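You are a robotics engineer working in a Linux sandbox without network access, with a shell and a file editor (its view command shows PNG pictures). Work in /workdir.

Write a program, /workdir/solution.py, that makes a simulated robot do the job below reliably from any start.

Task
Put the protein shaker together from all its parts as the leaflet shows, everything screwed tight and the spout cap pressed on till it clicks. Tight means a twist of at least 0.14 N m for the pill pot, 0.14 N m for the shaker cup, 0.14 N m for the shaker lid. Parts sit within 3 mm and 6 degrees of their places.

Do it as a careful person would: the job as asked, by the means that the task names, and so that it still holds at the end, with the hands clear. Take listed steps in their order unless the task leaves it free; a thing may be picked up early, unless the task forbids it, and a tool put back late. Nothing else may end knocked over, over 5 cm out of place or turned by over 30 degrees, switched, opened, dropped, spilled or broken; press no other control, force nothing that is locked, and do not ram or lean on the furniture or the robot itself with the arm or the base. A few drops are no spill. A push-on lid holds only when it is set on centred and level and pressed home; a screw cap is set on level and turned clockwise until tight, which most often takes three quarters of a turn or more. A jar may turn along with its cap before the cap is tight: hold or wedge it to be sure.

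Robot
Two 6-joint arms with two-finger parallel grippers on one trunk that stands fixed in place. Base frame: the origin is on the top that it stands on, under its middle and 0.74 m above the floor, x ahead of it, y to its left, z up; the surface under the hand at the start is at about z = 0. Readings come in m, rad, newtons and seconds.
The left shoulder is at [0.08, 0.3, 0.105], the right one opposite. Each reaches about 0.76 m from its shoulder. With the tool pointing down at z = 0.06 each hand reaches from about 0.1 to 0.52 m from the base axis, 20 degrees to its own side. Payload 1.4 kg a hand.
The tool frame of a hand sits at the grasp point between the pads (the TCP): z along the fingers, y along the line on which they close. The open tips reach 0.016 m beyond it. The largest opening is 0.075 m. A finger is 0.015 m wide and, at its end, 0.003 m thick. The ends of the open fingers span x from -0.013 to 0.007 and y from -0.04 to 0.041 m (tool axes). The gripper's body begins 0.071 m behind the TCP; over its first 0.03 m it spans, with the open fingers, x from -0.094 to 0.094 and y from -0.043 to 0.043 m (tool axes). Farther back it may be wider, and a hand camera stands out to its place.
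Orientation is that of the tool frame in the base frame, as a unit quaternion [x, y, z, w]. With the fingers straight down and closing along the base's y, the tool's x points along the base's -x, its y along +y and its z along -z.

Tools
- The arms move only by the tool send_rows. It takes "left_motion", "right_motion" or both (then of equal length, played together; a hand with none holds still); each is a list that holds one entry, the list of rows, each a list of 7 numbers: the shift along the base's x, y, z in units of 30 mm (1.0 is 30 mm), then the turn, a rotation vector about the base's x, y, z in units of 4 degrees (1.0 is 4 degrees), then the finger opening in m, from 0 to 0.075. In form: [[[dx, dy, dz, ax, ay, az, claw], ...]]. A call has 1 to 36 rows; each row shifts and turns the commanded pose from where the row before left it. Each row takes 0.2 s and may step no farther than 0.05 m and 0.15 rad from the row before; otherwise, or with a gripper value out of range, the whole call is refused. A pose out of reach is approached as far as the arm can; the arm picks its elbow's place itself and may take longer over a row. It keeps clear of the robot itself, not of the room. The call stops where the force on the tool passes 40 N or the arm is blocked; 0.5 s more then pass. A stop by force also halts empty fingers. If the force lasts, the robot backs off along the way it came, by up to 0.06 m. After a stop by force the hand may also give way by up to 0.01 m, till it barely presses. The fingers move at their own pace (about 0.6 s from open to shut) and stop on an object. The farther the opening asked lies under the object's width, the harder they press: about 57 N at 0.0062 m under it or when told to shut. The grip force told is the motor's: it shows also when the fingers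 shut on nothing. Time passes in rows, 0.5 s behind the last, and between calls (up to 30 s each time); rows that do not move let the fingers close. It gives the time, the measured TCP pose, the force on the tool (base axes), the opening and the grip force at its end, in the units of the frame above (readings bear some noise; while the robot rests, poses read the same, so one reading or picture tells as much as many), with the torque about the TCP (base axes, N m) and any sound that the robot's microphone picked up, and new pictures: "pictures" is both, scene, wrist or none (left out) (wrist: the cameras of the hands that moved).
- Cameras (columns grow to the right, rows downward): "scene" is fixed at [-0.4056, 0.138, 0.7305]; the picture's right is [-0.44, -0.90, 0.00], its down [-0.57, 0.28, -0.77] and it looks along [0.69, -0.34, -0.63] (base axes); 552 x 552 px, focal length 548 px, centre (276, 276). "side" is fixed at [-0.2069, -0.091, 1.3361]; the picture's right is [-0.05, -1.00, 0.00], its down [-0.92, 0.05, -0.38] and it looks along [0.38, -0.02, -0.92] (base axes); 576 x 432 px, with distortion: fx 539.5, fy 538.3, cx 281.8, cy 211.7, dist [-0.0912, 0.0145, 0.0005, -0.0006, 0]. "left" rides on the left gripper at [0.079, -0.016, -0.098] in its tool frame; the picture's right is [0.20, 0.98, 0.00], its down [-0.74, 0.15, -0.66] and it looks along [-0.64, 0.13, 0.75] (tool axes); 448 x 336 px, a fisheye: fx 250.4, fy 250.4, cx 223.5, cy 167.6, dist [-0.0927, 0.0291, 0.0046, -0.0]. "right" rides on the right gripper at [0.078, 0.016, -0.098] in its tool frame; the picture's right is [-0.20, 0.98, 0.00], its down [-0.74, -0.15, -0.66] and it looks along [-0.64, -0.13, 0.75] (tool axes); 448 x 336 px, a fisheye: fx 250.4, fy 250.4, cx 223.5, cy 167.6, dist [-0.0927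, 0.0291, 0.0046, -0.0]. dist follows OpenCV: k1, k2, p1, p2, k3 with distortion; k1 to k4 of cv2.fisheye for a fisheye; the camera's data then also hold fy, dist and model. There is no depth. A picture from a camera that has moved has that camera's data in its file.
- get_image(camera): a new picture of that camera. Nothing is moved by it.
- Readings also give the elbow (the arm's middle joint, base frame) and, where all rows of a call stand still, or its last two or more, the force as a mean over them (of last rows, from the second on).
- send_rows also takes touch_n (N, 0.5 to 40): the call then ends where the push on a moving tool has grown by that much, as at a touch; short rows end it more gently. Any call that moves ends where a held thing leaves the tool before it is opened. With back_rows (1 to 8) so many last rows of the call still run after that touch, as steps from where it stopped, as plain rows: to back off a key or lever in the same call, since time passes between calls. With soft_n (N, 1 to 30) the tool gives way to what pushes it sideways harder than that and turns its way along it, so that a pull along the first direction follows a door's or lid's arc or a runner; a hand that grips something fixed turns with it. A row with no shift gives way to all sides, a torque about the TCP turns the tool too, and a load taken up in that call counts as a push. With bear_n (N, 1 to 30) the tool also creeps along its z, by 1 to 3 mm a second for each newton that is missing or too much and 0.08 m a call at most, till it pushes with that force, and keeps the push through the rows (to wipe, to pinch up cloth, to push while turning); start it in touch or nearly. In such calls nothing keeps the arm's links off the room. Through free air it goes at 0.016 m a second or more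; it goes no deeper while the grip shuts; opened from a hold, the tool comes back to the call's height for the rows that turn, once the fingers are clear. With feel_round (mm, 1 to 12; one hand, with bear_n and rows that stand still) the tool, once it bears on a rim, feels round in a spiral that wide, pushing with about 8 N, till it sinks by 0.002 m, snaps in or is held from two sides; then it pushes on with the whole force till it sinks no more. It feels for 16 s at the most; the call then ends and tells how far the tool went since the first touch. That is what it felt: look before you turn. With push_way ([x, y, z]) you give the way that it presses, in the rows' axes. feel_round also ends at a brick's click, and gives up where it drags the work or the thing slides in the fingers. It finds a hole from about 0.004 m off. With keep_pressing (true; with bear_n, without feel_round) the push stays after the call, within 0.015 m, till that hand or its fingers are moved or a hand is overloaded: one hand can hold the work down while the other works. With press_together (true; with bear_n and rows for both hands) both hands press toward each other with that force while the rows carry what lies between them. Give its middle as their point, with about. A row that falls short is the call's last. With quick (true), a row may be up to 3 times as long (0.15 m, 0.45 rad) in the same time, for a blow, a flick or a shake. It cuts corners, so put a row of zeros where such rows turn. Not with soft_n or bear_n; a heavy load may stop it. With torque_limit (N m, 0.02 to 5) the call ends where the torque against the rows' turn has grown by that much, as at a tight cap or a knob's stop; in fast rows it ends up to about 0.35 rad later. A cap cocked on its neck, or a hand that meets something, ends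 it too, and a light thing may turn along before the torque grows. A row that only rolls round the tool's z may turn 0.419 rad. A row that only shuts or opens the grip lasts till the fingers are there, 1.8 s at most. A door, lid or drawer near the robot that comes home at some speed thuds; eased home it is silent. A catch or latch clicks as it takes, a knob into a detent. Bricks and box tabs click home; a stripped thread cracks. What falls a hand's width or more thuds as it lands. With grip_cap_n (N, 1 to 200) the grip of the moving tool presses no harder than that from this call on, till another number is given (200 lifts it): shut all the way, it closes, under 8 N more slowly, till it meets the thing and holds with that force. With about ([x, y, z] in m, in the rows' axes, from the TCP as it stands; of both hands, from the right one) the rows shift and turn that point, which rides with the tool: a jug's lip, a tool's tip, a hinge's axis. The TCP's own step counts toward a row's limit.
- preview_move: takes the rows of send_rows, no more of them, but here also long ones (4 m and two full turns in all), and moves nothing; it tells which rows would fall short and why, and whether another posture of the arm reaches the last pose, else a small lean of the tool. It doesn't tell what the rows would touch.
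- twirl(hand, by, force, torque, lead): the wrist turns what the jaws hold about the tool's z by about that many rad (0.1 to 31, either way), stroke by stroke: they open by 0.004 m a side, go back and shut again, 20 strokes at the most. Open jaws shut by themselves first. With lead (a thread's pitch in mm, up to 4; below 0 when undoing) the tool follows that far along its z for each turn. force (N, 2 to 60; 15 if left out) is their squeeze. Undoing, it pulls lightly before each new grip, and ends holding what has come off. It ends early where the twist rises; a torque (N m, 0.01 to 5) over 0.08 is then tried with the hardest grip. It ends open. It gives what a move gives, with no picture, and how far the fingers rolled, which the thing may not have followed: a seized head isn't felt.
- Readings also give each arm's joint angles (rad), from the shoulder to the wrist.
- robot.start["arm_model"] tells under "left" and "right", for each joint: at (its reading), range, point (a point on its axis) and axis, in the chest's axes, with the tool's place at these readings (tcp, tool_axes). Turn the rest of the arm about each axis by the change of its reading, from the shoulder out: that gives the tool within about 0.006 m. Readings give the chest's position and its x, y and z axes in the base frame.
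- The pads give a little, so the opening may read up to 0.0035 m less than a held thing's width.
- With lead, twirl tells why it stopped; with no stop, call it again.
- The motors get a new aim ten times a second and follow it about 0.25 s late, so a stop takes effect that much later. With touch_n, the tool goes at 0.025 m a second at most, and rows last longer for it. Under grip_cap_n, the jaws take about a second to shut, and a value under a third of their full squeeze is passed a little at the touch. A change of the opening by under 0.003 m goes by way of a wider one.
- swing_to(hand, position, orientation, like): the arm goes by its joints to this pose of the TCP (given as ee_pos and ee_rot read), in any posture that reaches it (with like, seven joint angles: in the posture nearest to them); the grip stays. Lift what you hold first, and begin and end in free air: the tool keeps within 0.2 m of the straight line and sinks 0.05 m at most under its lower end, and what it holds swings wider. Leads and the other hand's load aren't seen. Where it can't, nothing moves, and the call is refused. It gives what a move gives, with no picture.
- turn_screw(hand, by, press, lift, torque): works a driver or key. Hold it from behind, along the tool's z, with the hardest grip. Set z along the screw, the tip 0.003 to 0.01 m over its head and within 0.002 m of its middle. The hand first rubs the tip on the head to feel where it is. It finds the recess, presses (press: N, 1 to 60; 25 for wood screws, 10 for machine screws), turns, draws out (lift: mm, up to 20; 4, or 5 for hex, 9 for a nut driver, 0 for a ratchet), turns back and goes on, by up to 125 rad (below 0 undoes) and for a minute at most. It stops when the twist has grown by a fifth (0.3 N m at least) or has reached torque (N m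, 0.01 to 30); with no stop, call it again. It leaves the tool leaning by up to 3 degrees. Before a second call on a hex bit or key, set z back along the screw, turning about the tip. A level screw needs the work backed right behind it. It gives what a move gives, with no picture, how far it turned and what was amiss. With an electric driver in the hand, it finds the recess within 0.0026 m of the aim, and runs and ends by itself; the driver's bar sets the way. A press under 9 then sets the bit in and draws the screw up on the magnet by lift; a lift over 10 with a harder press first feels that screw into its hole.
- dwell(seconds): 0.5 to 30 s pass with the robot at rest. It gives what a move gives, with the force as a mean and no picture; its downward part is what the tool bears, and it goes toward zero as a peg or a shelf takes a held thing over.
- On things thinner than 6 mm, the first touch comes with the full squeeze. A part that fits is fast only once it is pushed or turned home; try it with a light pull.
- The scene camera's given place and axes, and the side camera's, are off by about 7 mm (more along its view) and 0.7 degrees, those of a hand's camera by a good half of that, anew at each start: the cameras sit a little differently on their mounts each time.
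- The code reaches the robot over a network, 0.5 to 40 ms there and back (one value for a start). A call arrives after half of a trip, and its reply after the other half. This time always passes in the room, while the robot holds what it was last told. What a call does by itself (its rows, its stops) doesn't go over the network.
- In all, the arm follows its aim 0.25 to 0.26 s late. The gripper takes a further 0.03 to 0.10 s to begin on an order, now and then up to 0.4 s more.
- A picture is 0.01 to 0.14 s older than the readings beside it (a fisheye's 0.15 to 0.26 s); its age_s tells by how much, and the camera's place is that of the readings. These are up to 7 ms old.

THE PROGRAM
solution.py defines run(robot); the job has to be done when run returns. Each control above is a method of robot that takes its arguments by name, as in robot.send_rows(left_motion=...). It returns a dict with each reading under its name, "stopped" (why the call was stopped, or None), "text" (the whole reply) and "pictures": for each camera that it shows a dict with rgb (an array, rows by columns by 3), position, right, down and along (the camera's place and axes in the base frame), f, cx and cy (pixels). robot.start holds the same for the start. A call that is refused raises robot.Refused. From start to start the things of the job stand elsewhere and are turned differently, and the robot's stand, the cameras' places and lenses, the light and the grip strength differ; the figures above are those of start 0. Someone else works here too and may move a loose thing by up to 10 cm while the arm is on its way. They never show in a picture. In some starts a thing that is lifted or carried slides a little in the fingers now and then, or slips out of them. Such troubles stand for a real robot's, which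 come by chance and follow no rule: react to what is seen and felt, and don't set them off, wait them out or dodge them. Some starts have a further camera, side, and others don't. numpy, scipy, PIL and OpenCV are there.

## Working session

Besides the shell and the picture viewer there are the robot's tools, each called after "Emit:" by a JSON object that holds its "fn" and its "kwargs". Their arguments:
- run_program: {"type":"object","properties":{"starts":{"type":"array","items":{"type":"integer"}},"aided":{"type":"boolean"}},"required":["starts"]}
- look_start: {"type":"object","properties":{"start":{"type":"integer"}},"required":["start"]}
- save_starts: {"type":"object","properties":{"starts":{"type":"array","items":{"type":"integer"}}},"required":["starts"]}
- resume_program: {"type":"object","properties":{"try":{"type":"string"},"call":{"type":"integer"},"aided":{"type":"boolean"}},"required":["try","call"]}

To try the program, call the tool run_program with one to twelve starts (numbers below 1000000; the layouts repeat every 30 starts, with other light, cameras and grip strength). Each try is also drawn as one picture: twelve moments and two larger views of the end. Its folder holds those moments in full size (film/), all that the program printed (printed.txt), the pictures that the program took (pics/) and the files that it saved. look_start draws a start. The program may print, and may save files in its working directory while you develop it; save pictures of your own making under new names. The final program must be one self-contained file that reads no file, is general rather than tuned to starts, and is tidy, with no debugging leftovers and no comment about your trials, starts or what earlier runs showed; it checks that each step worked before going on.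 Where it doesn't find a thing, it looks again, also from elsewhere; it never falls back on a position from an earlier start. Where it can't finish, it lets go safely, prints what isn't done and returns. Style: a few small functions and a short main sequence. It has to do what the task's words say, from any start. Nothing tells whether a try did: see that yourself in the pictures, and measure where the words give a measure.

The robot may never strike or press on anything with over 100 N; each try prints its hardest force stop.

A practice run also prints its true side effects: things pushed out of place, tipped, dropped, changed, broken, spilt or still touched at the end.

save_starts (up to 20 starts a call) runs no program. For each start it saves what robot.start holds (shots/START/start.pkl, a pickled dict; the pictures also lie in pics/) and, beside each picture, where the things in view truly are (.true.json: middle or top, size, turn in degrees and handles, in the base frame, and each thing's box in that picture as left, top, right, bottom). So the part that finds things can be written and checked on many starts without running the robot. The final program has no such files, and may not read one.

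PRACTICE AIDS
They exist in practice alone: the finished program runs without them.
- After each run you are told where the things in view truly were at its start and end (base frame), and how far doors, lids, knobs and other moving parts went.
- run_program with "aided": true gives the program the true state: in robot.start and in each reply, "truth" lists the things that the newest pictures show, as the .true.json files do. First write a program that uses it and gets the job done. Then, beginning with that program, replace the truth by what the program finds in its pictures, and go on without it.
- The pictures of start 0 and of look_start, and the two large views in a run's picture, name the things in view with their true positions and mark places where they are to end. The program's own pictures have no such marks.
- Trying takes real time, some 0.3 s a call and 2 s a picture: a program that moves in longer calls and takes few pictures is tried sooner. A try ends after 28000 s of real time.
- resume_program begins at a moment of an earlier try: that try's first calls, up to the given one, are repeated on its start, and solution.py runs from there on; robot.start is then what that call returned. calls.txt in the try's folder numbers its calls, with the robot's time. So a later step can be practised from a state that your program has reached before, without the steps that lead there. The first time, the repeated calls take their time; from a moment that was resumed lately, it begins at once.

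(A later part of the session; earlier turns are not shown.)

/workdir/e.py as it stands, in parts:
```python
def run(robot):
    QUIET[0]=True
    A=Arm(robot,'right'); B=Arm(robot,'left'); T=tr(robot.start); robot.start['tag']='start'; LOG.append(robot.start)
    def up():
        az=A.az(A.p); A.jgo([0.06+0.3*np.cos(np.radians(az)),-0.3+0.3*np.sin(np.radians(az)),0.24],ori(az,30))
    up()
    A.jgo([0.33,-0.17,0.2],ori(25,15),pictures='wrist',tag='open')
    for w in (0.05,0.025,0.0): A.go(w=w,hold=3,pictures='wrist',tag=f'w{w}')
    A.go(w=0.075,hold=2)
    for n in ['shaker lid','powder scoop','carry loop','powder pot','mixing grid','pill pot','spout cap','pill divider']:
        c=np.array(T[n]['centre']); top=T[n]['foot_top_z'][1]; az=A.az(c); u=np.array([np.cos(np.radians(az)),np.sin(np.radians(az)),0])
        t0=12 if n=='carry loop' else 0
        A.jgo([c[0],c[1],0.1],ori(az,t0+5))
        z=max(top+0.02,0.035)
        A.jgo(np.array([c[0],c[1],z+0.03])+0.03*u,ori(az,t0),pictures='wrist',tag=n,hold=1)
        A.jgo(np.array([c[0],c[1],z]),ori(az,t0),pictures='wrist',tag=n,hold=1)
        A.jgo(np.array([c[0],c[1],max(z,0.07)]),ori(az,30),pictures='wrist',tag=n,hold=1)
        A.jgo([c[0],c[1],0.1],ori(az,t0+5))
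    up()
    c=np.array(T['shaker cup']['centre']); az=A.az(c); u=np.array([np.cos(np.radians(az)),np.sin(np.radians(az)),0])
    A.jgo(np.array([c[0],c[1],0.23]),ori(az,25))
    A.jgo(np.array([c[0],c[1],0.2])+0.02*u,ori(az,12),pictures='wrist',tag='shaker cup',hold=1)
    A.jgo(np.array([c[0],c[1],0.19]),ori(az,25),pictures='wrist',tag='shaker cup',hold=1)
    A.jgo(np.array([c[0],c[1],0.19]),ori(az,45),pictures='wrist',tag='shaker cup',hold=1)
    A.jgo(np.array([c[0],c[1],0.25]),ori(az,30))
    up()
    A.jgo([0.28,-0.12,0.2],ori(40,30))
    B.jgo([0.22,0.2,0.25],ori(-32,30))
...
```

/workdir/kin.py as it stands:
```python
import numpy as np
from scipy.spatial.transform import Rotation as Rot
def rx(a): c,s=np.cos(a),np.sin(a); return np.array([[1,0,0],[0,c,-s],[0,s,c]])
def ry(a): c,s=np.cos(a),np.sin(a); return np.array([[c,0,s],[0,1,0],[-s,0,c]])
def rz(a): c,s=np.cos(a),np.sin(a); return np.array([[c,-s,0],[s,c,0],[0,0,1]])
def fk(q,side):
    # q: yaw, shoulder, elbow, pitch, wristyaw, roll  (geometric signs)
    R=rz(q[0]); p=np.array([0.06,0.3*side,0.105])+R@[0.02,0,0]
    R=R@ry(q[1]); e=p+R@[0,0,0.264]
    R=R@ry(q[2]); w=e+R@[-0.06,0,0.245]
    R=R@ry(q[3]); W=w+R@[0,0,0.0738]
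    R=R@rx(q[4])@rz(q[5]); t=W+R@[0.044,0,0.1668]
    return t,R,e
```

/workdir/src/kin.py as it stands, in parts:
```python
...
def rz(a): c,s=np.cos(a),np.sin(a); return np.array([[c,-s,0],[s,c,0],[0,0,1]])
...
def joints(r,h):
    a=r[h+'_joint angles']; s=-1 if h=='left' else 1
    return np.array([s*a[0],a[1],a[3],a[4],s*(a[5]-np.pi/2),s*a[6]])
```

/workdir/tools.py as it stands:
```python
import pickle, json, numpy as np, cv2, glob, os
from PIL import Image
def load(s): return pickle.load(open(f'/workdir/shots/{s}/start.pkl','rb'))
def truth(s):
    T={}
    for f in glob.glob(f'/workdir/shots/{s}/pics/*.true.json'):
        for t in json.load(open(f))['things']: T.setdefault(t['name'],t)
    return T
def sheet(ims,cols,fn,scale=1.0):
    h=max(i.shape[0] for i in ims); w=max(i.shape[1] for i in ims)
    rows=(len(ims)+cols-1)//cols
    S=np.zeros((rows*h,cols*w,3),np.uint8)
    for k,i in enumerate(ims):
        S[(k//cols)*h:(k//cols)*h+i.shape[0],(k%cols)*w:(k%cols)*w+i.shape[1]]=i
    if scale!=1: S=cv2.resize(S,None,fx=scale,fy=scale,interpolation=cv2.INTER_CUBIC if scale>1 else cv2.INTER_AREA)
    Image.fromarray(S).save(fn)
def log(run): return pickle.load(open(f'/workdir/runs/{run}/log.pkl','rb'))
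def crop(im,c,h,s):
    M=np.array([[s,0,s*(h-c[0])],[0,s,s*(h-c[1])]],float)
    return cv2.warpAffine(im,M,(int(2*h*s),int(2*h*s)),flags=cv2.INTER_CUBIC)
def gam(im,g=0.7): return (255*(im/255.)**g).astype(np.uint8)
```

View /workdir/v/a.png

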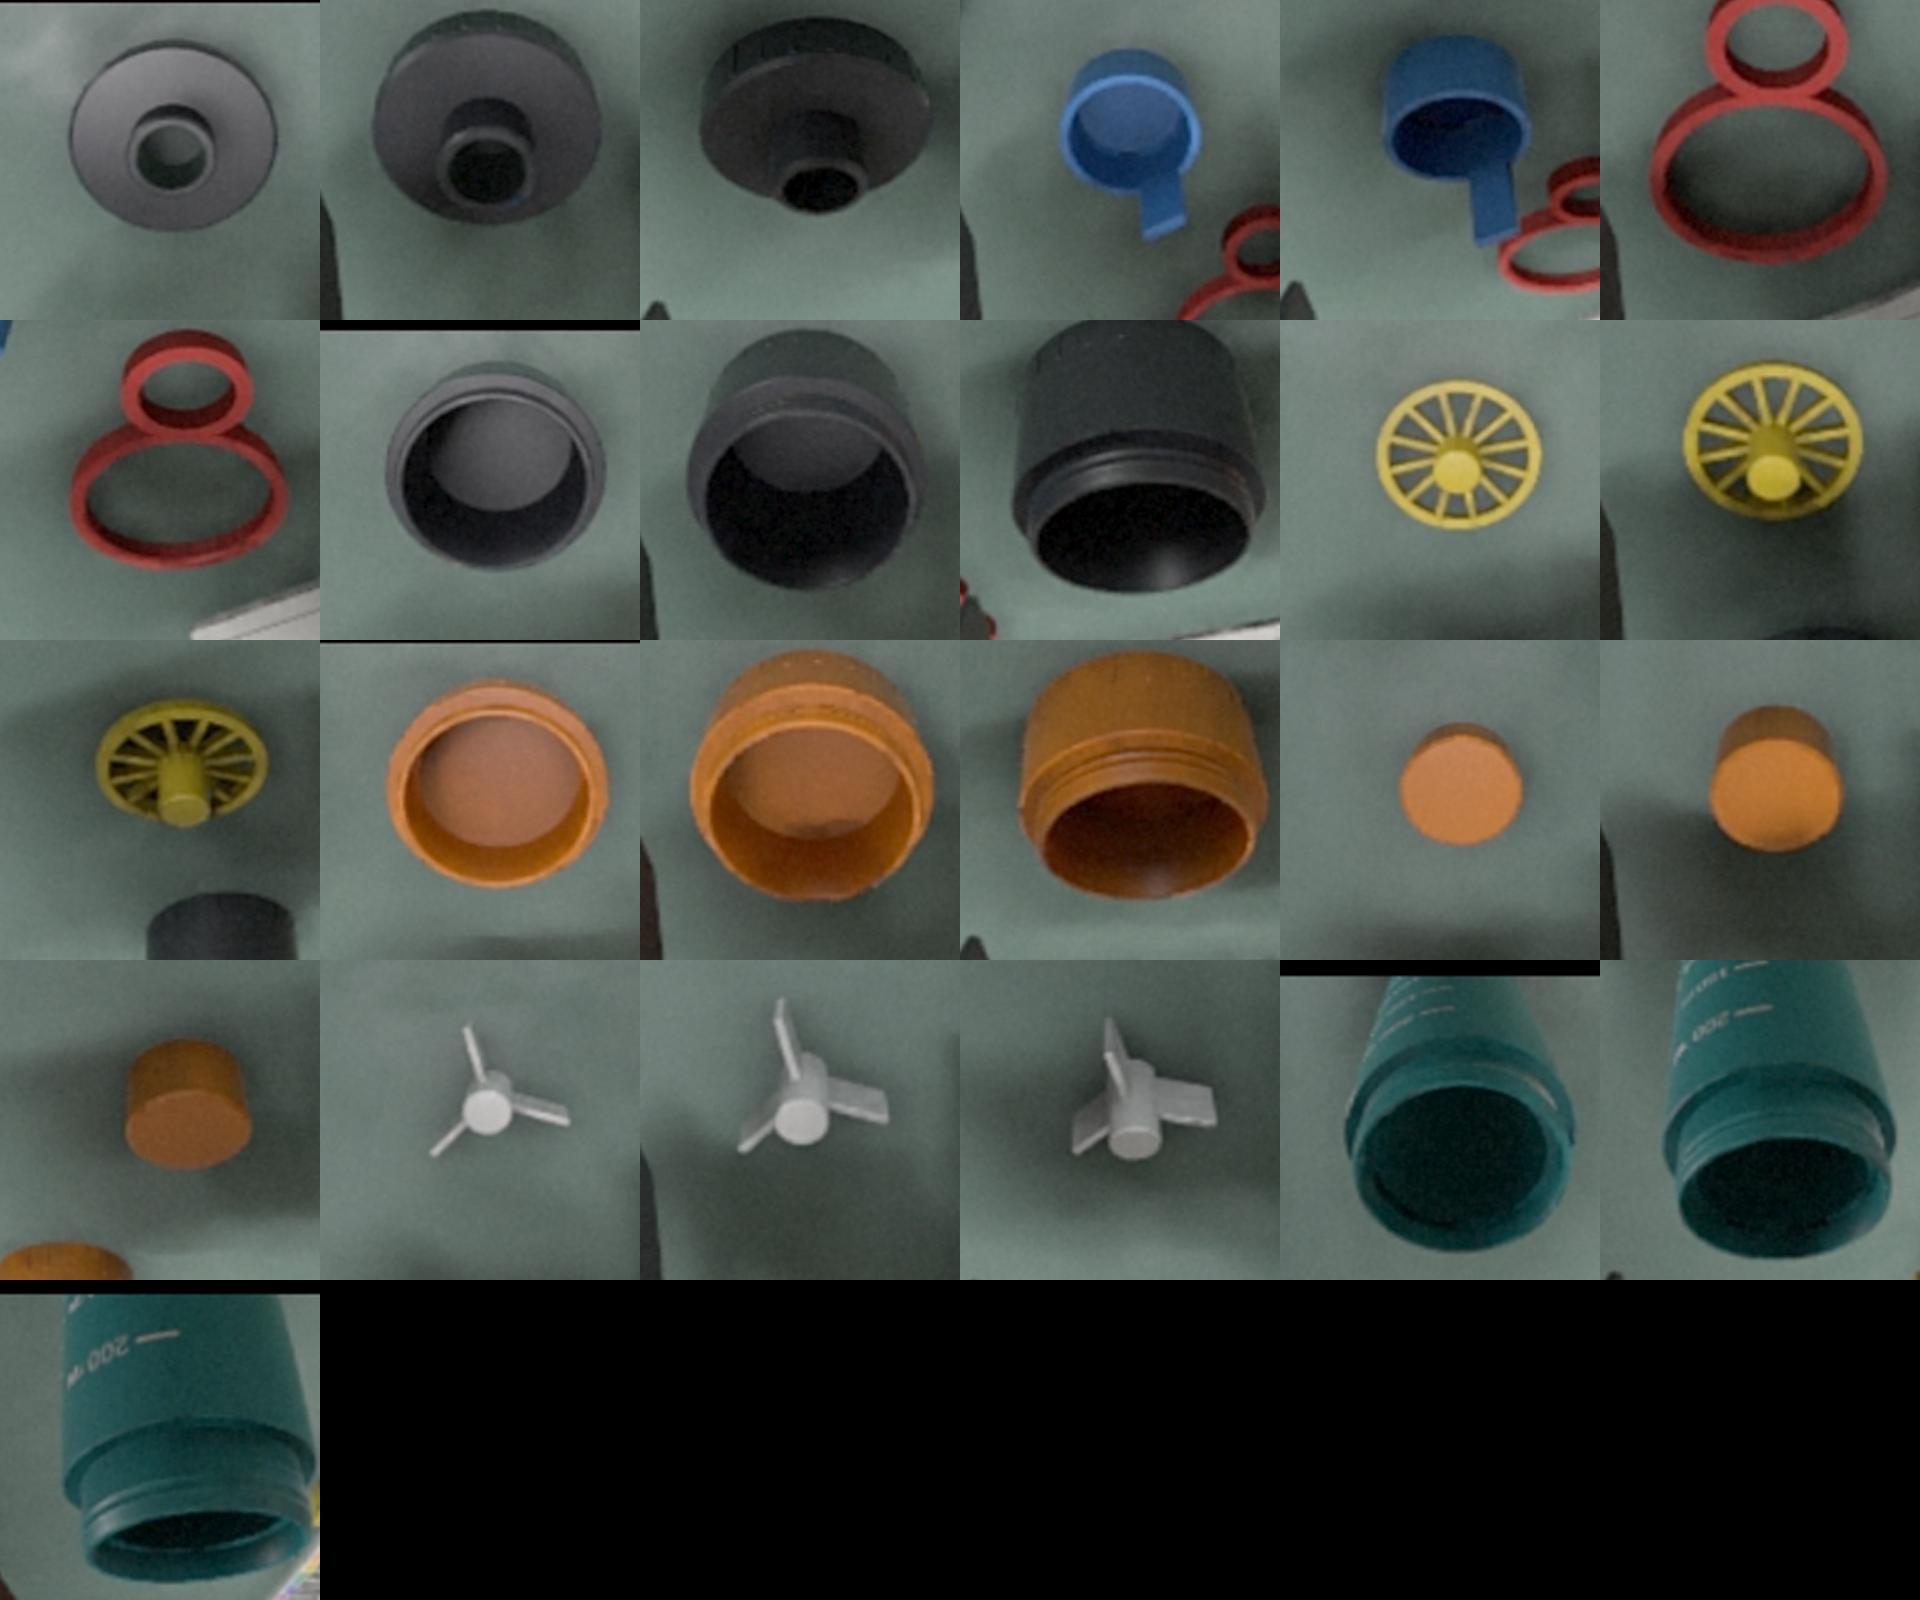

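```bash
cd /workdir; cat > src/vis.py <<'E'
def rotvec(v): return Rot.from_rotvec(v).as_matrix()

class View:
    """One picture with its lens and its camera's place."""
    def __init__(self, pic):
        self.pic, self.rgb = pic, pic['rgb']
        self.p = np.array(pic['position'], float)
        u, _, vt = np.linalg.svd(np.array([pic['right'], pic['down'], pic['along']]).T)
        self.R = u @ vt
        self.f = np.array([pic['f'], pic.get('fy', pic['f'])])
        self.c = np.array([pic['cx'], pic['cy']], float)
        self.k = np.array(pic.get('dist', np.zeros(5)), float)
        self.fisheye = pic.get('model') == 'fisheye'
        self.img = cv2.GaussianBlur(self.rgb.astype(np.float32), (0, 0), 0.6)
        self.gx = cv2.Sobel(self.img, cv2.CV_32F, 1, 0, scale=1 / 8)
        self.gy = cv2.Sobel(self.img, cv2.CV_32F, 0, 1, scale=1 / 8)
        self.noise = float(np.median(np.linalg.norm(self.gx, axis=2))) + 0.3
        self.free = np.ones(self.rgb.shape[:2], np.uint8)
        self.free[:2] = self.free[-2:] = self.free[:, :2] = self.free[:, -2:] = 0

    def project(self, P):
        v = (P - self.p) @ self.R
        r, k = np.hypot(v[..., 0], v[..., 1]) + 1e-12, self.k
        if self.fisheye:
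            t = np.arctan2(r, v[..., 2])
            d = t * (1 + k[0] * t**2 + k[1] * t**4 + k[2] * t**6 + k[3] * t**8)
        else:
            t = r / np.maximum(v[..., 2], 1e-3)
            s = np.minimum(t, 1.0)
            d = t * (1 + k[0] * s**2 + k[1] * s**4)
        return v[..., :2] * (d / r)[..., None] * self.f + self.c

    def rays(self, uv):
        x = (np.asarray(uv, float) - self.c) / self.f
        d, k = np.linalg.norm(x, axis=-1) + 1e-12, self.k
        t = d.copy()
        for _ in range(8):
            t = d / (1 + k[0] * t**2 + k[1] * t**4 + self.fisheye * k[2] * t**6)
        t = t if self.fisheye else np.arctan(t)
        return np.concatenate([x * (np.sin(t) / d)[..., None], np.cos(t)[..., None]], -1) @ self.R.T

    def at(self, img, uv, smooth=True):
        m = np.asarray(uv, np.float32).reshape(len(uv), -1, 2)
        out = cv2.remap(img, m, None, cv2.INTER_LINEAR if smooth else cv2.INTER_NEAREST)
        return out.reshape(uv.shape[:-1] + img.shape[2:])

    def edge(self, uv, n):
        """Strength of the picture's edge across the unit normals n."""
        gx, gy = self.at(self.gx, uv), self.at(self.gy, uv)
        across = np.linalg.norm(gx * n[..., :1] + gy * n[..., 1:], axis=-1)
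        along = np.linalg.norm(gy * n[..., :1] - gx * n[..., 1:], axis=-1)
        return np.maximum(across - along, 0)

class Shape:
    """Upright tubes (r in, r out, z0, z1[, x]) and radial plates (angle, r0, r1, half width, z0, z1), in mm."""
    def __init__(self, tubes, plates=()):
        self.tubes = np.array([list(t) + [0] * (5 - len(t)) for t in tubes]) / 1000
        self.plates = [(rz(np.radians(a)), np.array([r0, -w, z0]) / 1000, np.array([r1, w, z1]) / 1000)
                       for a, r0, r1, w, z0, z1 in plates]
        self.radius, self.height = self.tubes[0, 1], max([self.tubes[:, 3].max()] + [b[2] for _, _, b in self.plates])
        self.round = not self.plates and not self.tubes[:, 4].any()

    def hides(self, P, eye, gap=0.0003):
        """Whether the shape lies between the points P and the eye."""
        d = eye - P
        d = np.where(np.abs(d) < 1e-9, 1e-9, d)
        hit = np.zeros(len(P), bool)
        for r0, r1, z0, z1, x in self.tubes:
            ta, tb = (z0 + gap - P[:, 2]) / d[:, 2], (z1 - gap - P[:, 2]) / d[:, 2]
            t0, t1 = np.maximum(np.minimum(ta, tb), 0), np.minimum(np.maximum(ta, tb), 1)
            a = P[:, :2] - [x, 0]
            tm = np.clip(-(a * d[:, :2]).sum(1) / (d[:, :2]**2).sum(1), t0, t1)
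            ra, rb, rm = (np.linalg.norm(a + t[:, None] * d[:, :2], axis=1) for t in (t0, t1, tm))
            hit |= (t0 < t1) & (rm < r1 - gap) & (np.maximum(ra, rb) > r0 + gap * (r0 > 0))
        for A, lo, hi in self.plates:
            ta, tb = (lo + gap - P @ A) / (d @ A + 1e-12), (hi - gap - P @ A) / (d @ A + 1e-12)
            hit |= np.maximum(np.minimum(ta, tb).max(1), 0) < np.minimum(np.maximum(ta, tb).min(1), 1)
        return hit

    def lines(self, eye, step):
        """Points and tangents along all rims, corners and outlines, as seen from the eye."""
        P, T = [], []
        def line(a, b):
            n = int(np.linalg.norm(b - a) / step) + 1
            P.append(a + (b - a) * ((np.arange(n) + 0.5) / n)[:, None])
            T.append(np.tile((b - a) / np.linalg.norm(b - a), (n, 1)))
        for r0, r1, z0, z1, x in self.tubes:
            for r, z in ((r1, z0), (r1, z1), (r0, z1), (r0, z0)):
                if r > 0:
                    a = np.linspace(0, 2 * np.pi, int(2 * np.pi * r / step) + 4, endpoint=False)
                    P.append(np.c_[x + r * np.cos(a), r * np.sin(a), np.full(len(a), z)])
                    T.append(np.c_[-np.sin(a), np.cos(a), 0 * a])
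            far = np.hypot(eye[0] - x, eye[1])
            for s in (-1, 1) if far > r1 else ():
                a = np.arctan2(eye[1], eye[0] - x) + s * np.arccos(r1 / far)
                line(*(np.array([x + r1 * np.cos(a), r1 * np.sin(a), z]) for z in (z0, z1)))
        for A, lo, hi in self.plates:
            for axis, u, v in np.ndindex(3, 2, 2):
                a = np.where(np.roll([0, u, v], axis), hi, lo)
                line(A @ a, A @ np.where(np.arange(3) == axis, hi, a))
        return np.vstack(P), np.vstack(T)

def outline(view, shape, p, R, others=(), pixels=3.0):
    """The visible edges of a shape at a pose: points, pixels and normals in the picture."""
    eye = (view.p - p) @ R
    P, T = shape.lines(eye, pixels * np.linalg.norm(eye - [0, 0, shape.height / 2]) / view.f[0])
    keep = ~shape.hides(P, eye)
    P, T = P @ R.T + p, T @ R.T
    for other, q, Q in others:
        keep &= ~other.hides((P - q) @ Q, (view.p - q) @ Q, -0.001)
    uv = view.project(P)
    keep &= view.at(view.free, uv, False) > 0
    t = view.project(P[keep] + 1e-4 * T[keep]) - uv[keep]
    return P[keep], uv[keep], np.c_[-t[:, 1], t[:, 0]] / (np.linalg.norm(t, axis=1)[:, None] + 1e-12)

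def jacobian(view, P, n, pivot):
    """Pixels along n per shift and per turn about the pivot."""
    uv = view.project(P)
    J = np.stack([((view.project(P + 1e-5 * e) - uv) * n).sum(1) / 1e-5 for e in np.eye(3)], 1)
    return np.c_[J, np.cross(P - pivot, J)]

def match(view, uv, n, reach):
    """Offset to the best edge along each normal, and its weight."""
    s = np.arange(-reach - 0.5, reach + 0.6, 0.5)
    g = view.edge(uv[:, None] + s[:, None] * n[:, None], n[:, None])
    peak = (g[:, 1:-1] >= g[:, :-2]) & (g[:, 1:-1] > g[:, 2:])
    worth = peak * g[:, 1:-1]**2 / (g[:, 1:-1]**2 + (4 * view.noise)**2)
    k, i = np.argmax(worth * np.exp(-(s[1:-1] / reach)**2), 1), np.arange(len(uv))
    a, b, c = g[i, k], g[i, k + 1], g[i, k + 2]
    return s[k + 1] + np.clip(0.25 * (a - c) / (a - 2 * b + c - 1e-9), -0.25, 0.25), worth[i, k]
E
cat > dims.py <<'E'
import sys
from tools import *
exec(open('src/kin.py').read()); exec(open('src/vis.py').read())
np.set_printoptions(precision=2,suppress=True,linewidth=200)
def draw(view,uvs,c,h=64,s=4,cols=((255,255,0),(255,0,255),(0,255,255))):
    im=gam(crop(view.rgb,c,h,s)).copy()
    for uv,col in zip(uvs,cols):
        for u in (uv-c+h)*s: cv2.circle(im,(int(round(u[0])),int(round(u[1]))),1,col,-1)
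    return im
def fit0(view,shape,p,R,sp=0.01,sr=0.06):
    P,uv,n=outline(view,shape,p,R)
    sh=np.stack(np.meshgrid(np.arange(-24,25),np.arange(-24,25)),-1).reshape(-1,2)
    best=(-1,)
    mid=uv.mean(0)
    for sc in (0.92,0.96,1,1.04,1.08):
        g=view.edge((mid+(uv-mid)*sc)[:,None]+sh,n[:,None]); S=(g/(g+6*view.noise)).mean(0)
        if S.max()>best[0]: best=(S.max(),sh[S.argmax()],sc)
    c=P.mean(0); d=np.linalg.norm(c-view.p)
    p=p+view.p+view.rays(view.project(c)+best[1])*d/best[2]-c
    x=np.zeros(6); L=np.diag([sp**-2]*3+[sr**-2]*2+[0.3**-2])
    for reach in (4,3,3,2,2,1.5,1.5,1.5):
        P,uv,n=outline(view,shape,p,R); piv=P.mean(0)
        o,w=match(view,uv,n,reach); J=jacobian(view,P,n,piv); dx=np.zeros(6)
        for k in range(3):
            ww=w/(1+((o-J@dx)/(reach/3))**2)
            dx=np.linalg.solve(J.T@(J*ww[:,None])+L,J.T@(ww*o)-L@x)
        x+=dx; Q=rotvec(dx[3:]); p=piv+Q@(p-piv)+dx[:3]; R=Q@R
    return p,R,w.mean()
M={
'powder pot':(lambda d:Shape([(d[0],29,0,d[1]),(d[0],d[2],d[1],d[4]),(0,d[0],0,d[3])]),[23.5,40,25.3,2.5,49]),
'pill pot':(lambda d:Shape([(d[0],29,0,d[1]),(d[0],d[2],d[1],d[4]),(0,d[0],0,d[3])]),[23.5,29,25.3,12,38]),
'shaker cup':(lambda d:Shape([(d[0],29,0,d[1]),(d[0],d[2],d[1],162),(d[4],d[0],d[3]-3,d[3])]),[23.5,145,25.3,153,20]),
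'shaker lid':(lambda d:Shape([(d[0],29,0,d[1]),(d[0],d[2],d[1],d[3])]),[9,15,11.5,32]),
'spout cap':(lambda d:Shape([(0,15,0,d[0])]),[20]),
'carry loop':(lambda d:Shape([(d[0],29.5,0,d[4]),(d[1],d[2],0,d[4],d[3])]),[26,11,15,40.5,8]),
'mixing grid':(lambda d:Shape([(d[0],22,0,d[1]),(0,d[2],0,d[3])]),[19,2.5,5.5,20]),
'pill divider':(lambda d:Shape([(0,d[0],0,d[4])],[(a,d[0],d[1],d[2],0,d[3]) for a in (0,120,240)]),[5.5,22.3,1,13,24.5]),
'powder scoop':(lambda d:Shape([(d[0],18,0,d[1]),(0,d[0],0,2)],[(0,d[2],d[3],d[4],d[1],43)]),[15.5,20,15,18,5]),
}
OFF={'carry loop':0.013,'pill divider':0.005}
if __name__=='__main__':
  ims=[]; DATA=[]
  for name,(mk,d) in M.items():
    d=np.array(d,float); obs=[]
    for run in ('008_start4','008_start34'):
      for r in log(run):
        if r['tag']==name and r.get('pictures'):
            t=[t for t in r['truth'] if t['name']==name][0]; v=View(r['pictures']['right'])
            c=np.array(t['centre'])*[1,1,0]; best=None
            for da in ((0,) if mk(d).round else (0,180,90,-90,60)):
                R=rz(np.radians(t['yaw']+da)); p0=c-R[:,0]*OFF.get(name,0)
                f=fit0(v,mk(d),p0,R)
                if best is None or f[2]>best[2]: best=f+(da,p0)
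            obs.append([v,best[0],best[1],r,run,best[4]])
            if not mk(d).round: print('da',best[3],end=' ')
    for it in range(6):
        H=np.eye(len(d))*4; b=np.zeros(len(d)); sol=[]
        for o_ in obs:
            v,p,R=o_[:3]; sh=mk(d); eye=(v.p-p)@R; st=2*np.linalg.norm(eye)/250
            P,T=sh.lines(eye,st); keep=~sh.hides(P,eye); W=P@R.T+p; uv=v.project(W); keep&=v.at(v.free,uv,False)>0
            t=v.project(W+1e-4*T@R.T)-uv; n=np.c_[-t[:,1],t[:,0]]/np.linalg.norm(t,axis=1)[:,None]
            Jd=[]
            for k in range(len(d)):
                P2,_=mk(d+1e-5*np.eye(len(d))[k]).lines(eye,st)
                Jd.append(((v.project(P2@R.T+p)-uv)*n).sum(1)/1e-5)
            Jd=np.array(Jd).T[keep]; W,uv,n=W[keep],uv[keep],n[keep]; piv=W.mean(0)
            o,w=match(v,uv,n,2.5 if it<3 else 1.5); w=w/(1+(o/0.8)**2); J=jacobian(v,W,n,piv)
            A=np.linalg.inv(J.T@(J*w[:,None])+np.diag([1e3]*3+[100]*3)); B=J.T@(Jd*w[:,None]); g=J.T@(w*o)
            H+=Jd.T@(Jd*w[:,None])-B.T@A@B; b+=Jd.T@(w*o)-B.T@A@g; sol.append((A,B,g,piv))
        dd=np.linalg.solve(H,b); d+=dd
        for o_,(A,B,g,piv) in zip(obs,sol):
            dx=A@(g-B@dd); Q=rotvec(dx[3:]); o_[1]=piv+Q@(o_[1]-piv)+dx[:3]; o_[2]=Q@o_[2]
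    print(name,d)
    for k,(v,p,R,r,run,p0) in enumerate(obs):
        top=np.array([0,0,mk(d).height-0.01])
        print('   ',run[4:],'dp',(p+R@top-p0-top)*1e3,'tilt',np.degrees(R[:2,2]),joints(r,'right'))
        if k in (1,len(obs)-1): _,uv,_=outline(v,mk(d),p,R); ims.append(draw(v,[uv],v.project(p+top),64,2.5))
  sheet(ims,6,'v/a.png')
E
python3 dims.py
```

```text
powder pot [23.4  39.78 24.53  2.97 49.12]
    start4 dp [-7.37  1.39 -3.23] tilt [ 0.95 -0.27] [0.54 0.6  1.15 1.39 0.01 0.  ]
    start4 dp [-5.17 -0.52 -3.18] tilt [ 0.34 -0.33] [0.53 0.48 1.46 1.21 0.01 0.  ]
    start4 dp [-1.87  2.87 -5.51] tilt [ 1.76 -1.97] [0.53 0.01 2.07 0.54 0.   0.  ]
    start34 dp [-3.13  2.26 -6.04] tilt [ 1.07 -0.51] [ 0.54  0.6   1.15  1.39  0.   -0.  ]
    start34 dp [-1.7   0.07 -6.46] tilt [ 0.63 -0.77] [ 0.54  0.48  1.46  1.22  0.   -0.  ]
    start34 dp [ 3.2   4.04 -5.47] tilt [ 2.  -2.2] [0.54 0.01 2.07 0.54 0.   0.  ]
pill pot [22.92 27.97 24.64 11.46 37.15]
    start4 dp [-7.81 -0.59 -1.14] tilt [ 0.61 -0.35] [0.84 0.59 1.2  1.34 0.   0.  ]
    start4 dp [-6.39 -1.65 -0.43] tilt [ 0.59 -0.52] [0.84 0.48 1.49 1.18 0.   0.  ]
    start4 dp [-5.15  2.23 -2.45] tilt [ 2.3  -1.17] [0.84 0.01 2.07 0.54 0.   0.  ]
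    start34 dp [-3.83  1.59 -3.28] tilt [ 0.89 -0.72] [0.84 0.59 1.2  1.34 0.   0.  ]
    start34 dp [-1.85  0.02 -2.82] tilt [ 0.78 -0.98] [0.84 0.48 1.49 1.17 0.   0.  ]
    start34 dp [-0.65  4.01 -2.84] tilt [ 2.19 -2.11] [ 0.84  0.01  2.08  0.53  0.   -0.  ]
shaker cup [ 24.42 143.87  24.87 153.36  20.87]
    start4 dp [ 3.06  3.4  -5.86] tilt [ 1.01 -1.07] [-0.58 -0.07  1.57  1.42  0.01  0.  ]
    start4 dp [ 4.09  1.79 -5.15] tilt [ 0.88 -1.56] [-0.58 -0.36  1.87  1.2   0.01  0.  ]
    start4 dp [ 5.79  1.89 -4.46] tilt [ 0.06 -2.8 ] [-0.57 -0.69  2.16  0.88  0.01  0.  ]
    start34 dp [ 5.48 -1.38 -8.17] tilt [ 1.15 -1.59] [-0.58 -0.07  1.57  1.42  0.    0.  ]
    start34 dp [ 6.64 -2.33 -6.05] tilt [ 0.92 -1.92] [-0.58 -0.35  1.87  1.2   0.01 -0.  ]
    start34 dp [ 8.45 -2.47 -3.83] tilt [ 0.02 -3.04] [-0.58 -0.69  2.17  0.88  0.01 -0.  ]
shaker lid [ 8.73 13.66 11.03 30.83]
    start4 dp [-5.94  3.68 -1.45] tilt [ 0.32 -0.88] [0.04 0.58 1.23 1.32 0.01 0.01]
    start4 dp [-5.01  2.15 -2.11] tilt [ 0.64 -0.52] [0.04 0.48 1.52 1.14 0.01 0.01]
    start4 dp [-1.71  4.29 -4.83] tilt [ 0.18 -1.81] [0.04 0.   2.09 0.53 0.   0.  ]
    start34 dp [-3.41  2.97 -5.21] tilt [-5.89  1.39] [0.04 0.58 1.24 1.31 0.   0.  ]
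    start34 dp [-1.4   0.34 -5.39] tilt [ 0.94 -0.74] [0.04 0.48 1.52 1.15 0.   0.  ]
    start34 dp [ 2.73  1.89 -5.31] tilt [ 0.36 -2.03] [0.04 0.01 2.08 0.54 0.   0.  ]
spout cap [20.16]
    start4 dp [-7.25 -0.46 -5.38] tilt [ 0.26 -0.06] [1.02 0.17 1.86 1.11 0.   0.  ]
    start4 dp [-5.54 -0.87 -4.68] tilt [-0.1  -1.48] [1.02 0.1  2.06 0.98 0.   0.  ]
    start4 dp [-6.01  3.26 -5.26] tilt [ 1.47 -3.15] [ 1.02 -0.43  2.42  0.63  0.    0.  ]
    start34 dp [-3.11  2.59 -8.24] tilt [ 0.85 -1.65] [1.02 0.17 1.86 1.11 0.   0.  ]
    start34 dp [-1.35  1.62 -7.11] tilt [ 0.14 -2.  ] [1.02 0.1  2.06 0.98 0.   0.  ]
    start34 dp [-0.93  6.85 -5.87] tilt [ 1.61 -3.71] [ 1.03 -0.44  2.42  0.63  0.01  0.  ]
da 0 da 0 da 0 da 0 carry loop [25.82 10.76 14.59 41.1   7.29]
    start4 dp [-3.81  1.05 -3.8 ] tilt [-0.04 -1.02] [0.31 0.84 0.98 1.12 0.01 0.  ]
    start4 dp [-2.25  4.46 -4.16] tilt [ 0.16 -2.21] [0.31 0.5  1.47 0.66 0.   0.  ]
    start34 dp [ 1.01  0.82 -5.98] tilt [ 0.38 -1.49] [0.31 0.83 0.99 1.11 0.   0.  ]
    start34 dp [ 2.42  4.04 -4.17] tilt [ 0.51 -2.37] [0.32 0.49 1.47 0.66 0.01 0.  ]
mixing grid [19.02  0.03  5.66 14.73]
    start4 dp [-6.95  2.1   2.81] tilt [ 0.1 -0.7] [0.53 0.21 1.81 1.12 0.   0.  ]
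    start4 dp [-6.46  0.74  3.01] tilt [ 0.18 -0.37] [0.53 0.14 2.02 0.99 0.   0.  ]
    start4 dp [-5.02  4.21  1.28] tilt [ 1.14 -1.83] [ 0.53 -0.38  2.39  0.62  0.01  0.  ]
    start34 dp [-2.48  2.11 -0.28] tilt [ 0.32 -0.61] [0.53 0.21 1.81 1.12 0.   0.  ]
    start34 dp [-1.51  0.25  0.3 ] tilt [ 0.49 -0.86] [0.53 0.14 2.02 0.99 0.   0.  ]
    start34 dp [-0.32  4.24  1.19] tilt [ 1.49 -2.35] [ 0.53 -0.38  2.39  0.62  0.01  0.  ]
da 90 da 90 da 90 da 90 da 90 da 90 pill divider [ 5.89 22.08  1.11 13.37 24.4 ]
    start4 dp [-7.93 -2.82 -3.84] tilt [-0.28 -0.87] [1.44 0.07 1.95 1.12 0.   0.  ]
    start4 dp [-6.35 -2.86 -3.15] tilt [ 0.94 -1.26] [ 1.45 -0.01  2.16  1.    0.    0.  ]
    start4 dp [-7.73  2.04 -4.03] tilt [ 2.82 -0.06] [ 1.44 -0.56  2.48  0.7   0.    0.  ]
    start34 dp [-5.18  1.06 -6.61] tilt [-0.54 -0.77] [1.45 0.07 1.95 1.12 0.   0.  ]
    start34 dp [-2.94  0.64 -4.17] tilt [ 0.84 -1.48] [ 1.44 -0.01  2.16  0.99  0.    0.  ]
    start34 dp [-5.22  5.32 -3.62] tilt [ 2.66 -2.28] [ 1.45 -0.56  2.48  0.7   0.01  0.  ]
da 0 da 0 da 0 da 0 powder scoop [15.62 19.73 15.6  15.72  6.12]
    start4 dp [-5.8   1.89 -0.58] tilt [-0.67  0.09] [0.24 0.66 1.18 1.3  0.   0.  ]
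    start4 dp [-3.23  3.53 -2.19] tilt [ 0.43 -2.04] [0.24 0.18 1.89 0.56 0.   0.  ]
    start34 dp [-1.77  0.29 -3.2 ] tilt [-0.43 -1.37] [0.24 0.66 1.18 1.29 0.   0.  ]
    start34 dp [ 1.75  2.49 -2.31] tilt [ 0.54 -2.56] [0.24 0.18 1.89 0.56 0.   0.  ]
```

View /workdir/v/a.png

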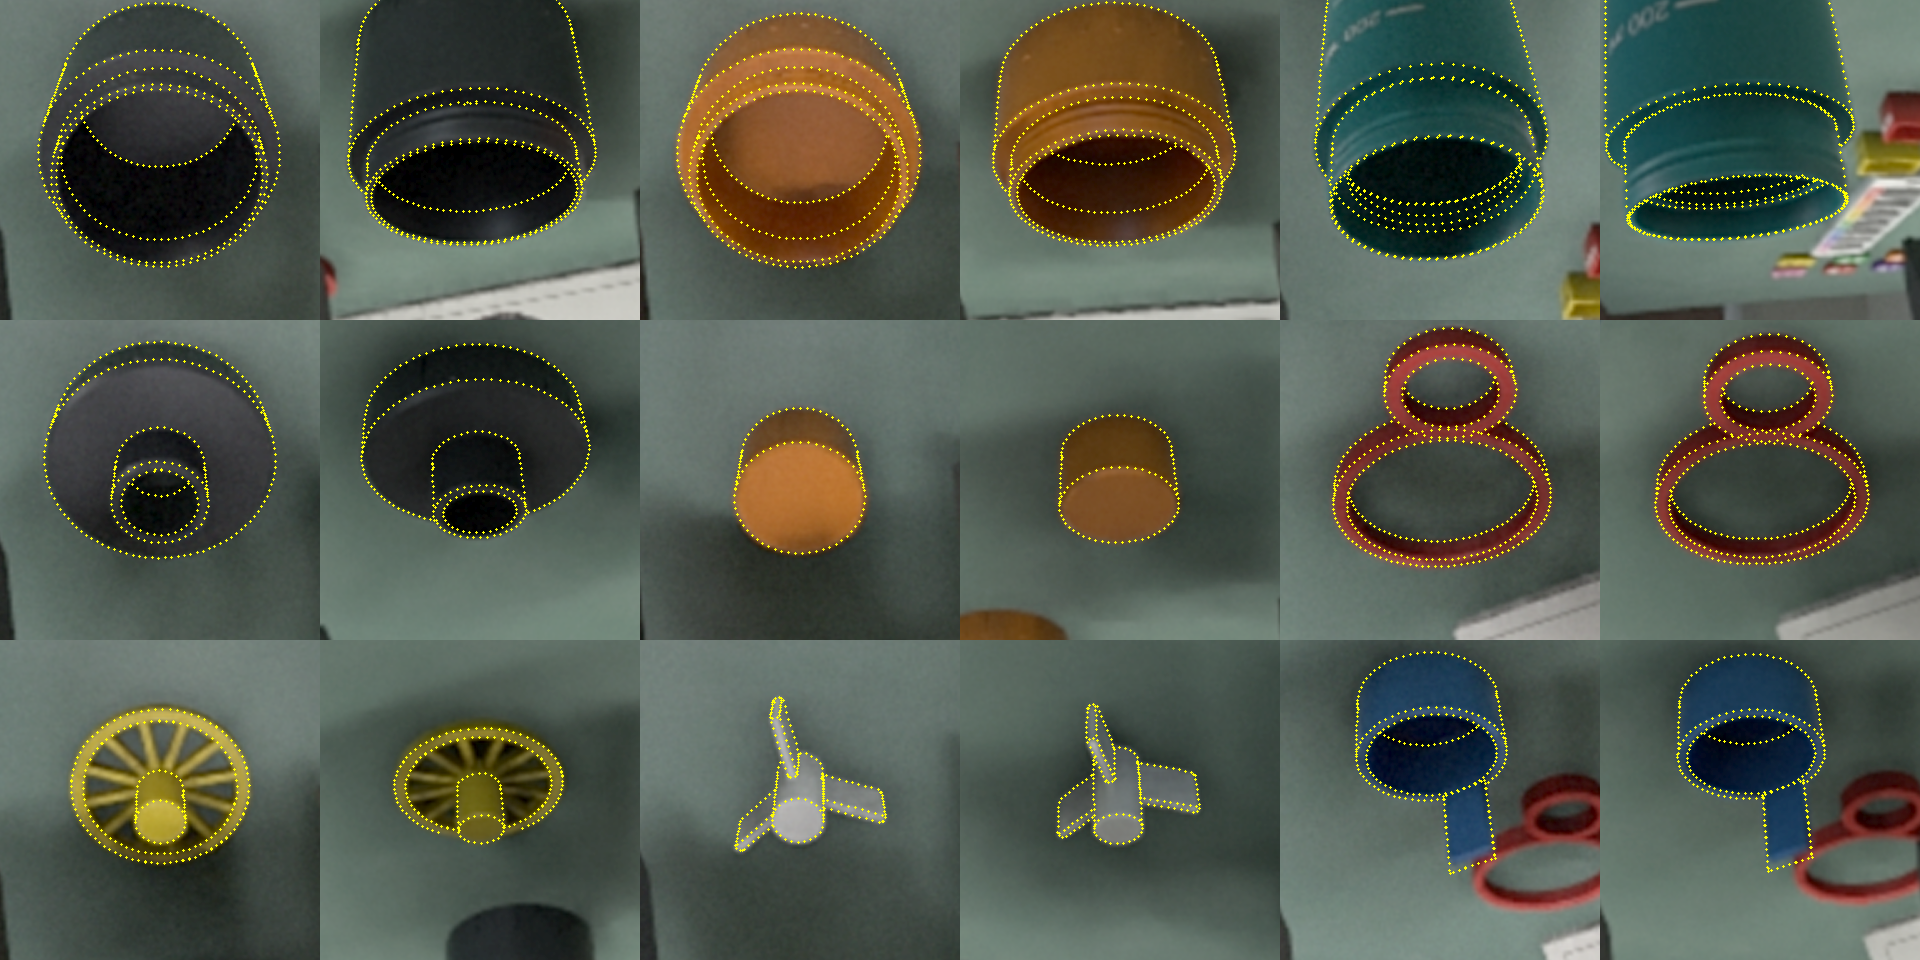

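```bash
cd /workdir; python3 -c "
from tools import *
L=log('008_start4'); ims=[]
for i,r in enumerate(L):
    if r['tag'] in ('open','w0.025','w0.0') and r['hand']=='right': ims.append(gam(r['pictures']['right']['rgb']))
    if r['tag']=='RL': 
        print(list(r['pictures']))
        ims+= [gam(r['pictures'][c]['rgb']) for c in ('right','left')]+[gam(crop(r['pictures']['scene']['rgb'],(190,260),84,2))]
sheet(ims,3,'v/a.png',1.35)
"
```

```text
['scene', 'right', 'left']
```

View /workdir/v/a.png

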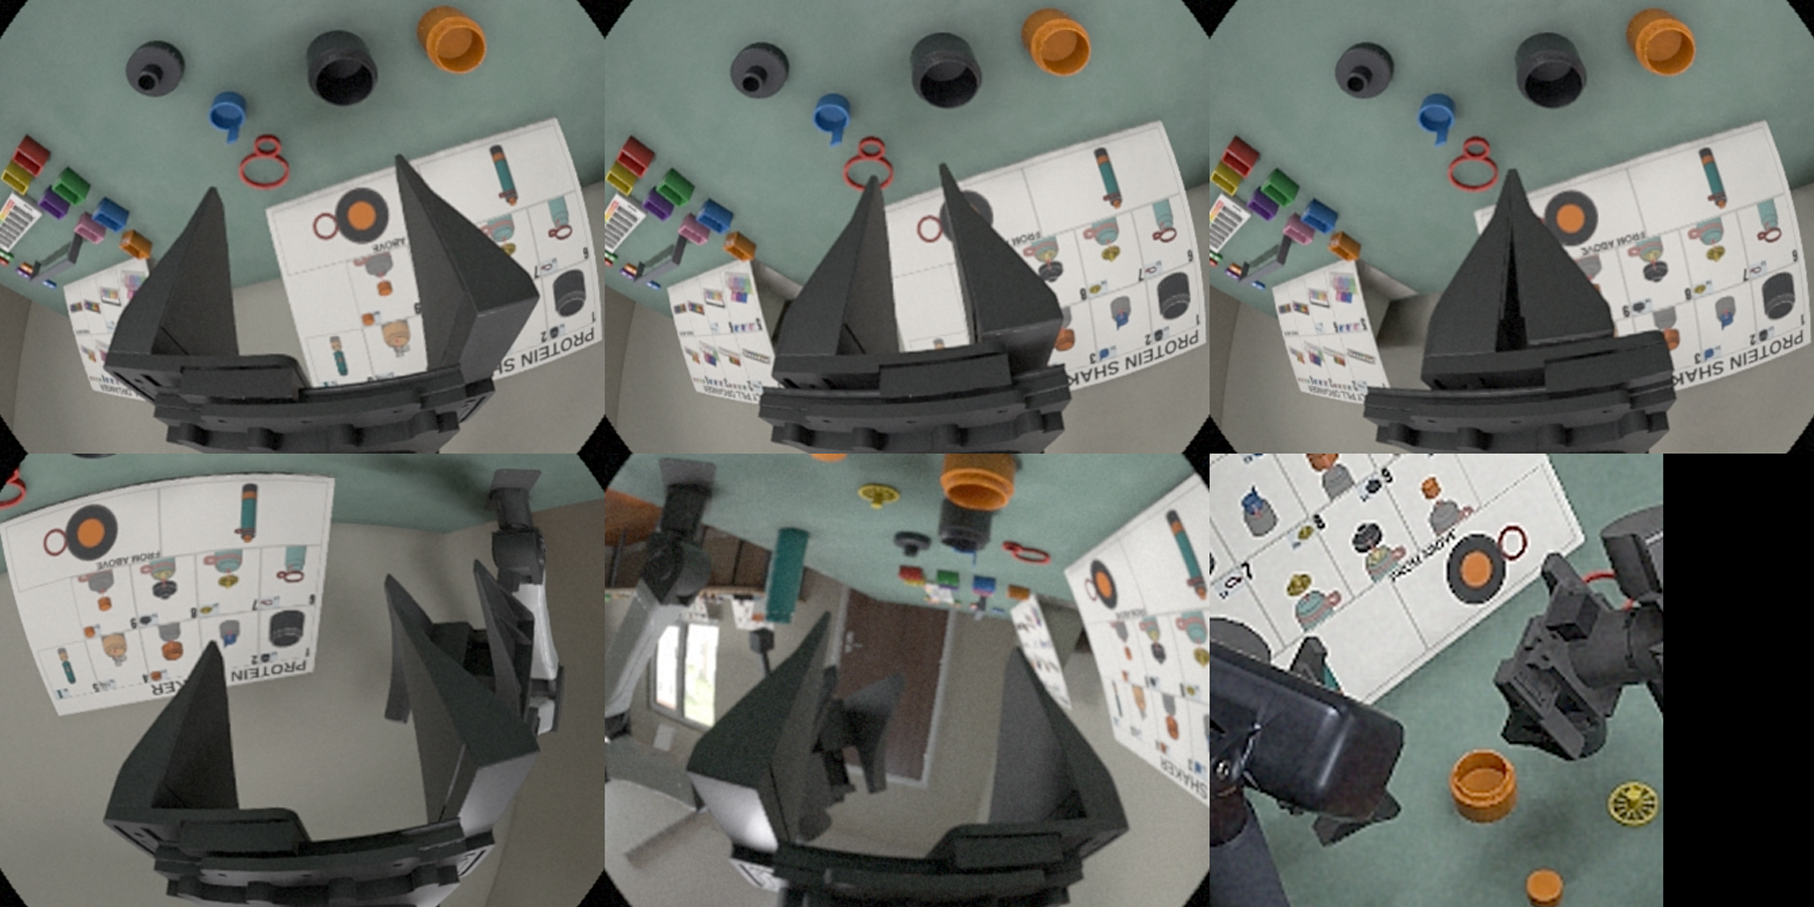

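```bash
cd /workdir; cat > fingers.py <<'E'
from dims import *
def toolview(r,h):
    v=View(r['pictures'][h]); p=np.array(r[h+'_ee_pos']); R=Rot.from_quat(r[h+'_ee_rot']).as_matrix()
    v.p=(v.p-p)@R; v.R=R.T@v.R; return v
S=[load(s) for s in range(30)]
for h in ('left','right'):
    P=np.array([toolview(r,h).p for r in S]); print(h,P.mean(0)*1e3,P.std(0)*1e3,[round(r['pictures'][h]['f']) for r in S[:8]], [r[h+'_width'] for r in S[:4]])
L=log('008_start4')
ro=[r for r in L if r['tag']=='open'][0]; rc=[r for r in L if r['tag']=='w0.025'][0]
vo,vc=toolview(ro,'right'),toolview(rc,'right'); wo,wc=ro['right_width'],rc['right_width']
segs=[(-1,[(209,192),(200,208)],[(869,181),(860,198)]),(-1,[(196,213),(125,299)],[(857,202),(794,295)]),(-1,[(219,198),(237,345)],[(879,187),(899,342)]),
(1,[(397,163),(427,355)],[(940,172),(969,335)]),(1,[(405,159),(428,188)],[(948,168),(964,194)]),(1,[(440,198),(515,258)],[(972,204),(1040,270)])]
X=[];sg=[]
for s,a,b in segs:
    a=np.array(a)/1.35; b=(np.array(b)-[605,0])/1.35
    ra=vo.rays(a); rb=vc.rays(b); n=np.cross(*rb); oa=vo.p-[0,s*wo/2,0]; ob=vc.p-[0,s*wc/2,0]
    X.append([oa+r*((ob-oa)@n)/(r@n) for r in ra]); sg.append(s)
X=np.array(X); sg=np.array(sg)
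obs=[]
for k,r in enumerate(S):
    for h in ('left','right'): obs.append(((k,h),toolview(r,h),r[h+'_width'],1 if h=='right' else -1))
for run,k in (('008_start4',4),('008_start34',34)):
    for r in log(run):
        if r['tag'] in ('open','w0.05','w0.025','L') and r.get('pictures'): h=r['hand']; obs.append(((k,h),toolview(r,h),r[h+'_width'],1 if h=='right' else -1))
keys=sorted({o[0] for o in obs}); off={k:np.zeros(6) for k in keys}
def pts(X,w,m):
    P=[];T=[];I=[];U=[]
    for i,(a,b) in enumerate(X):
        u=np.linspace(0,1,int(np.linalg.norm(b-a)/0.0015)+2)
        P.append((a+(b-a)*u[:,None]+[0,sg[i]*w/2,0])*[1,m,1]); T.append(np.tile((b-a)*[1,m,1],(len(u),1))); I+=[i]*len(u); U+=list(u)
    return np.vstack(P),np.vstack(T),np.array(I),np.array(U)
def geom(v,w,m,x):
    P,T,I,U=pts(X,w,m); P=P@rotvec(x[3:]).T+x[:3]; uv=v.project(P); t=v.project(P+1e-3*T)-uv
    return P,uv,np.c_[-t[:,1],t[:,0]]/np.linalg.norm(t,axis=1)[:,None],I,U
g=np.stack(np.meshgrid(*[np.arange(-0.011,0.0111,0.001)]*3),-1).reshape(-1,3)
done=set()
for k,v,w,m in obs[::-1]:
    if k in done or w<0.07: continue
    done.add(k); P,uv,n,I,U=geom(v,w,m,off[k]); P,n=P[::3],n[::3]
    e=v.edge(v.project(P[None]+g[:,None]),n[None]); off[k][:3]=g[(e/(e+6*v.noise)).mean(1).argmax()]
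for it in range(14):
    N=X.size; H=np.eye(N+6*len(keys))*0; b=np.zeros(len(H)); H[:N,:N]=np.eye(N)*1e5; res=[]
    for k,v,w,m in obs:
        P,uv,n,I,U=geom(v,w,m,off[k]); o,wt=match(v,uv,n,3 if it<6 else 2); wt=wt/(1+(o/0.7)**2)*(1 if k[0] not in (4,34) else 3)*0.3
        Jp=jacobian(v,P,n,0); J=np.zeros((len(P),len(H))); j=N+6*keys.index(k); J[:,j:j+6]=Jp
        for e,uu in ((0,1-U),(1,U)):
            for c in range(3): J[np.arange(len(P)),I*6+e*3+c]=Jp[:,c]*uu*(m if c==1 else 1)
        H+=J.T@(J*wt[:,None]); b+=J.T@(wt*o); res.append(np.median(np.abs(o)))
    for i,k in enumerate(keys):
        j=N+6*i; Lm=np.array([0.0025**-2]*3+[0.005**-2]*3); H[j:j+6,j:j+6]+=np.diag(Lm); b[j:j+6]-=Lm*off[k]
    d=np.linalg.solve(H,b); X=X+d[:N].reshape(X.shape)
    for i,k in enumerate(keys): off[k]+=d[N+6*i:N+6*i+6]
print(np.round(X.reshape(-1,6)*1e3,1)); print('res',np.array(res))
for h in ('left','right'):
    O=np.array([off[k] for k in keys if k[1]==h]); print(h,O.mean(0)*1e3,O.std(0)*1e3)
print(off[(4,'right')]*1e3,off[(34,'right')]*1e3)
ims=[]
for k,v,w,m in [obs[i] for i in (0,1,12,-1,-6,-7)]: ims.append(draw(v,[geom(v,w,m,off[k])[1]],np.array([224,190]),150,2))
sheet(ims,3,'v/a.png',0.85)
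E
python3 fingers.py
```

```text
left [ 78.7  -16.21 -97.92] [0.76 0.61 0.28] [250, 250, 250, 250, 250, 250, 250, 250] [0.075, 0.0749, 0.075, 0.075]
right [ 78.63  16.28 -96.72] [0.39 0.23 0.33] [250, 250, 250, 250, 250, 250, 250, 250] [0.075, 0.0749, 0.075, 0.075]
[[  7.4  -2.8  18.6   7.7  -3.1  10. ]
 [  8.3   0.4   5.9   7.3 -20.5 -43.2]
 [  0.1  -0.1  21.7 -41.2  -1.4 -27.1]
 [  1.7  -0.7  21.8 -51.1   2.1 -38.1]
 [  7.1   2.9  14.1   7.6   5.8  -3.6]
 [  8.    6.6 -11.3   7.4  21.4 -45.9]]
res [0.36 0.27 0.29 0.22 0.22 0.33 0.19 0.24 0.8  0.53 0.35 0.24 0.41 0.24 0.34 0.26 0.21 0.24 0.22 0.25 0.28 0.27 0.23 0.22 0.36 0.28 0.37 0.34 0.27 0.38 0.26 0.29 0.2  0.27 0.24 0.27 0.3  0.23 0.26
 0.25 0.29 0.32 0.24 0.28 0.26 0.24 0.31 0.29 0.36 0.27 0.28 0.23 0.26 0.26 0.23 0.26 0.63 0.39 0.24 0.28 0.3  0.26 0.26 0.29 0.57 0.37 0.36 0.2  0.31 0.28 0.34 0.44 0.28 0.44]
left [-0.42  0.63 -0.4   1.22  0.2  -0.16] [3.77 2.29 3.65 2.01 0.94 1.38]
right [ 0.42  0.63  0.4   1.21 -0.19 -0.26] [3.37 2.33 3.83 2.58 0.78 1.28]
[ 3.18  1.97  3.05  2.58 -0.71  1.76] [-0.73 -0.7   5.36 -3.75 -1.2   0.57]
```

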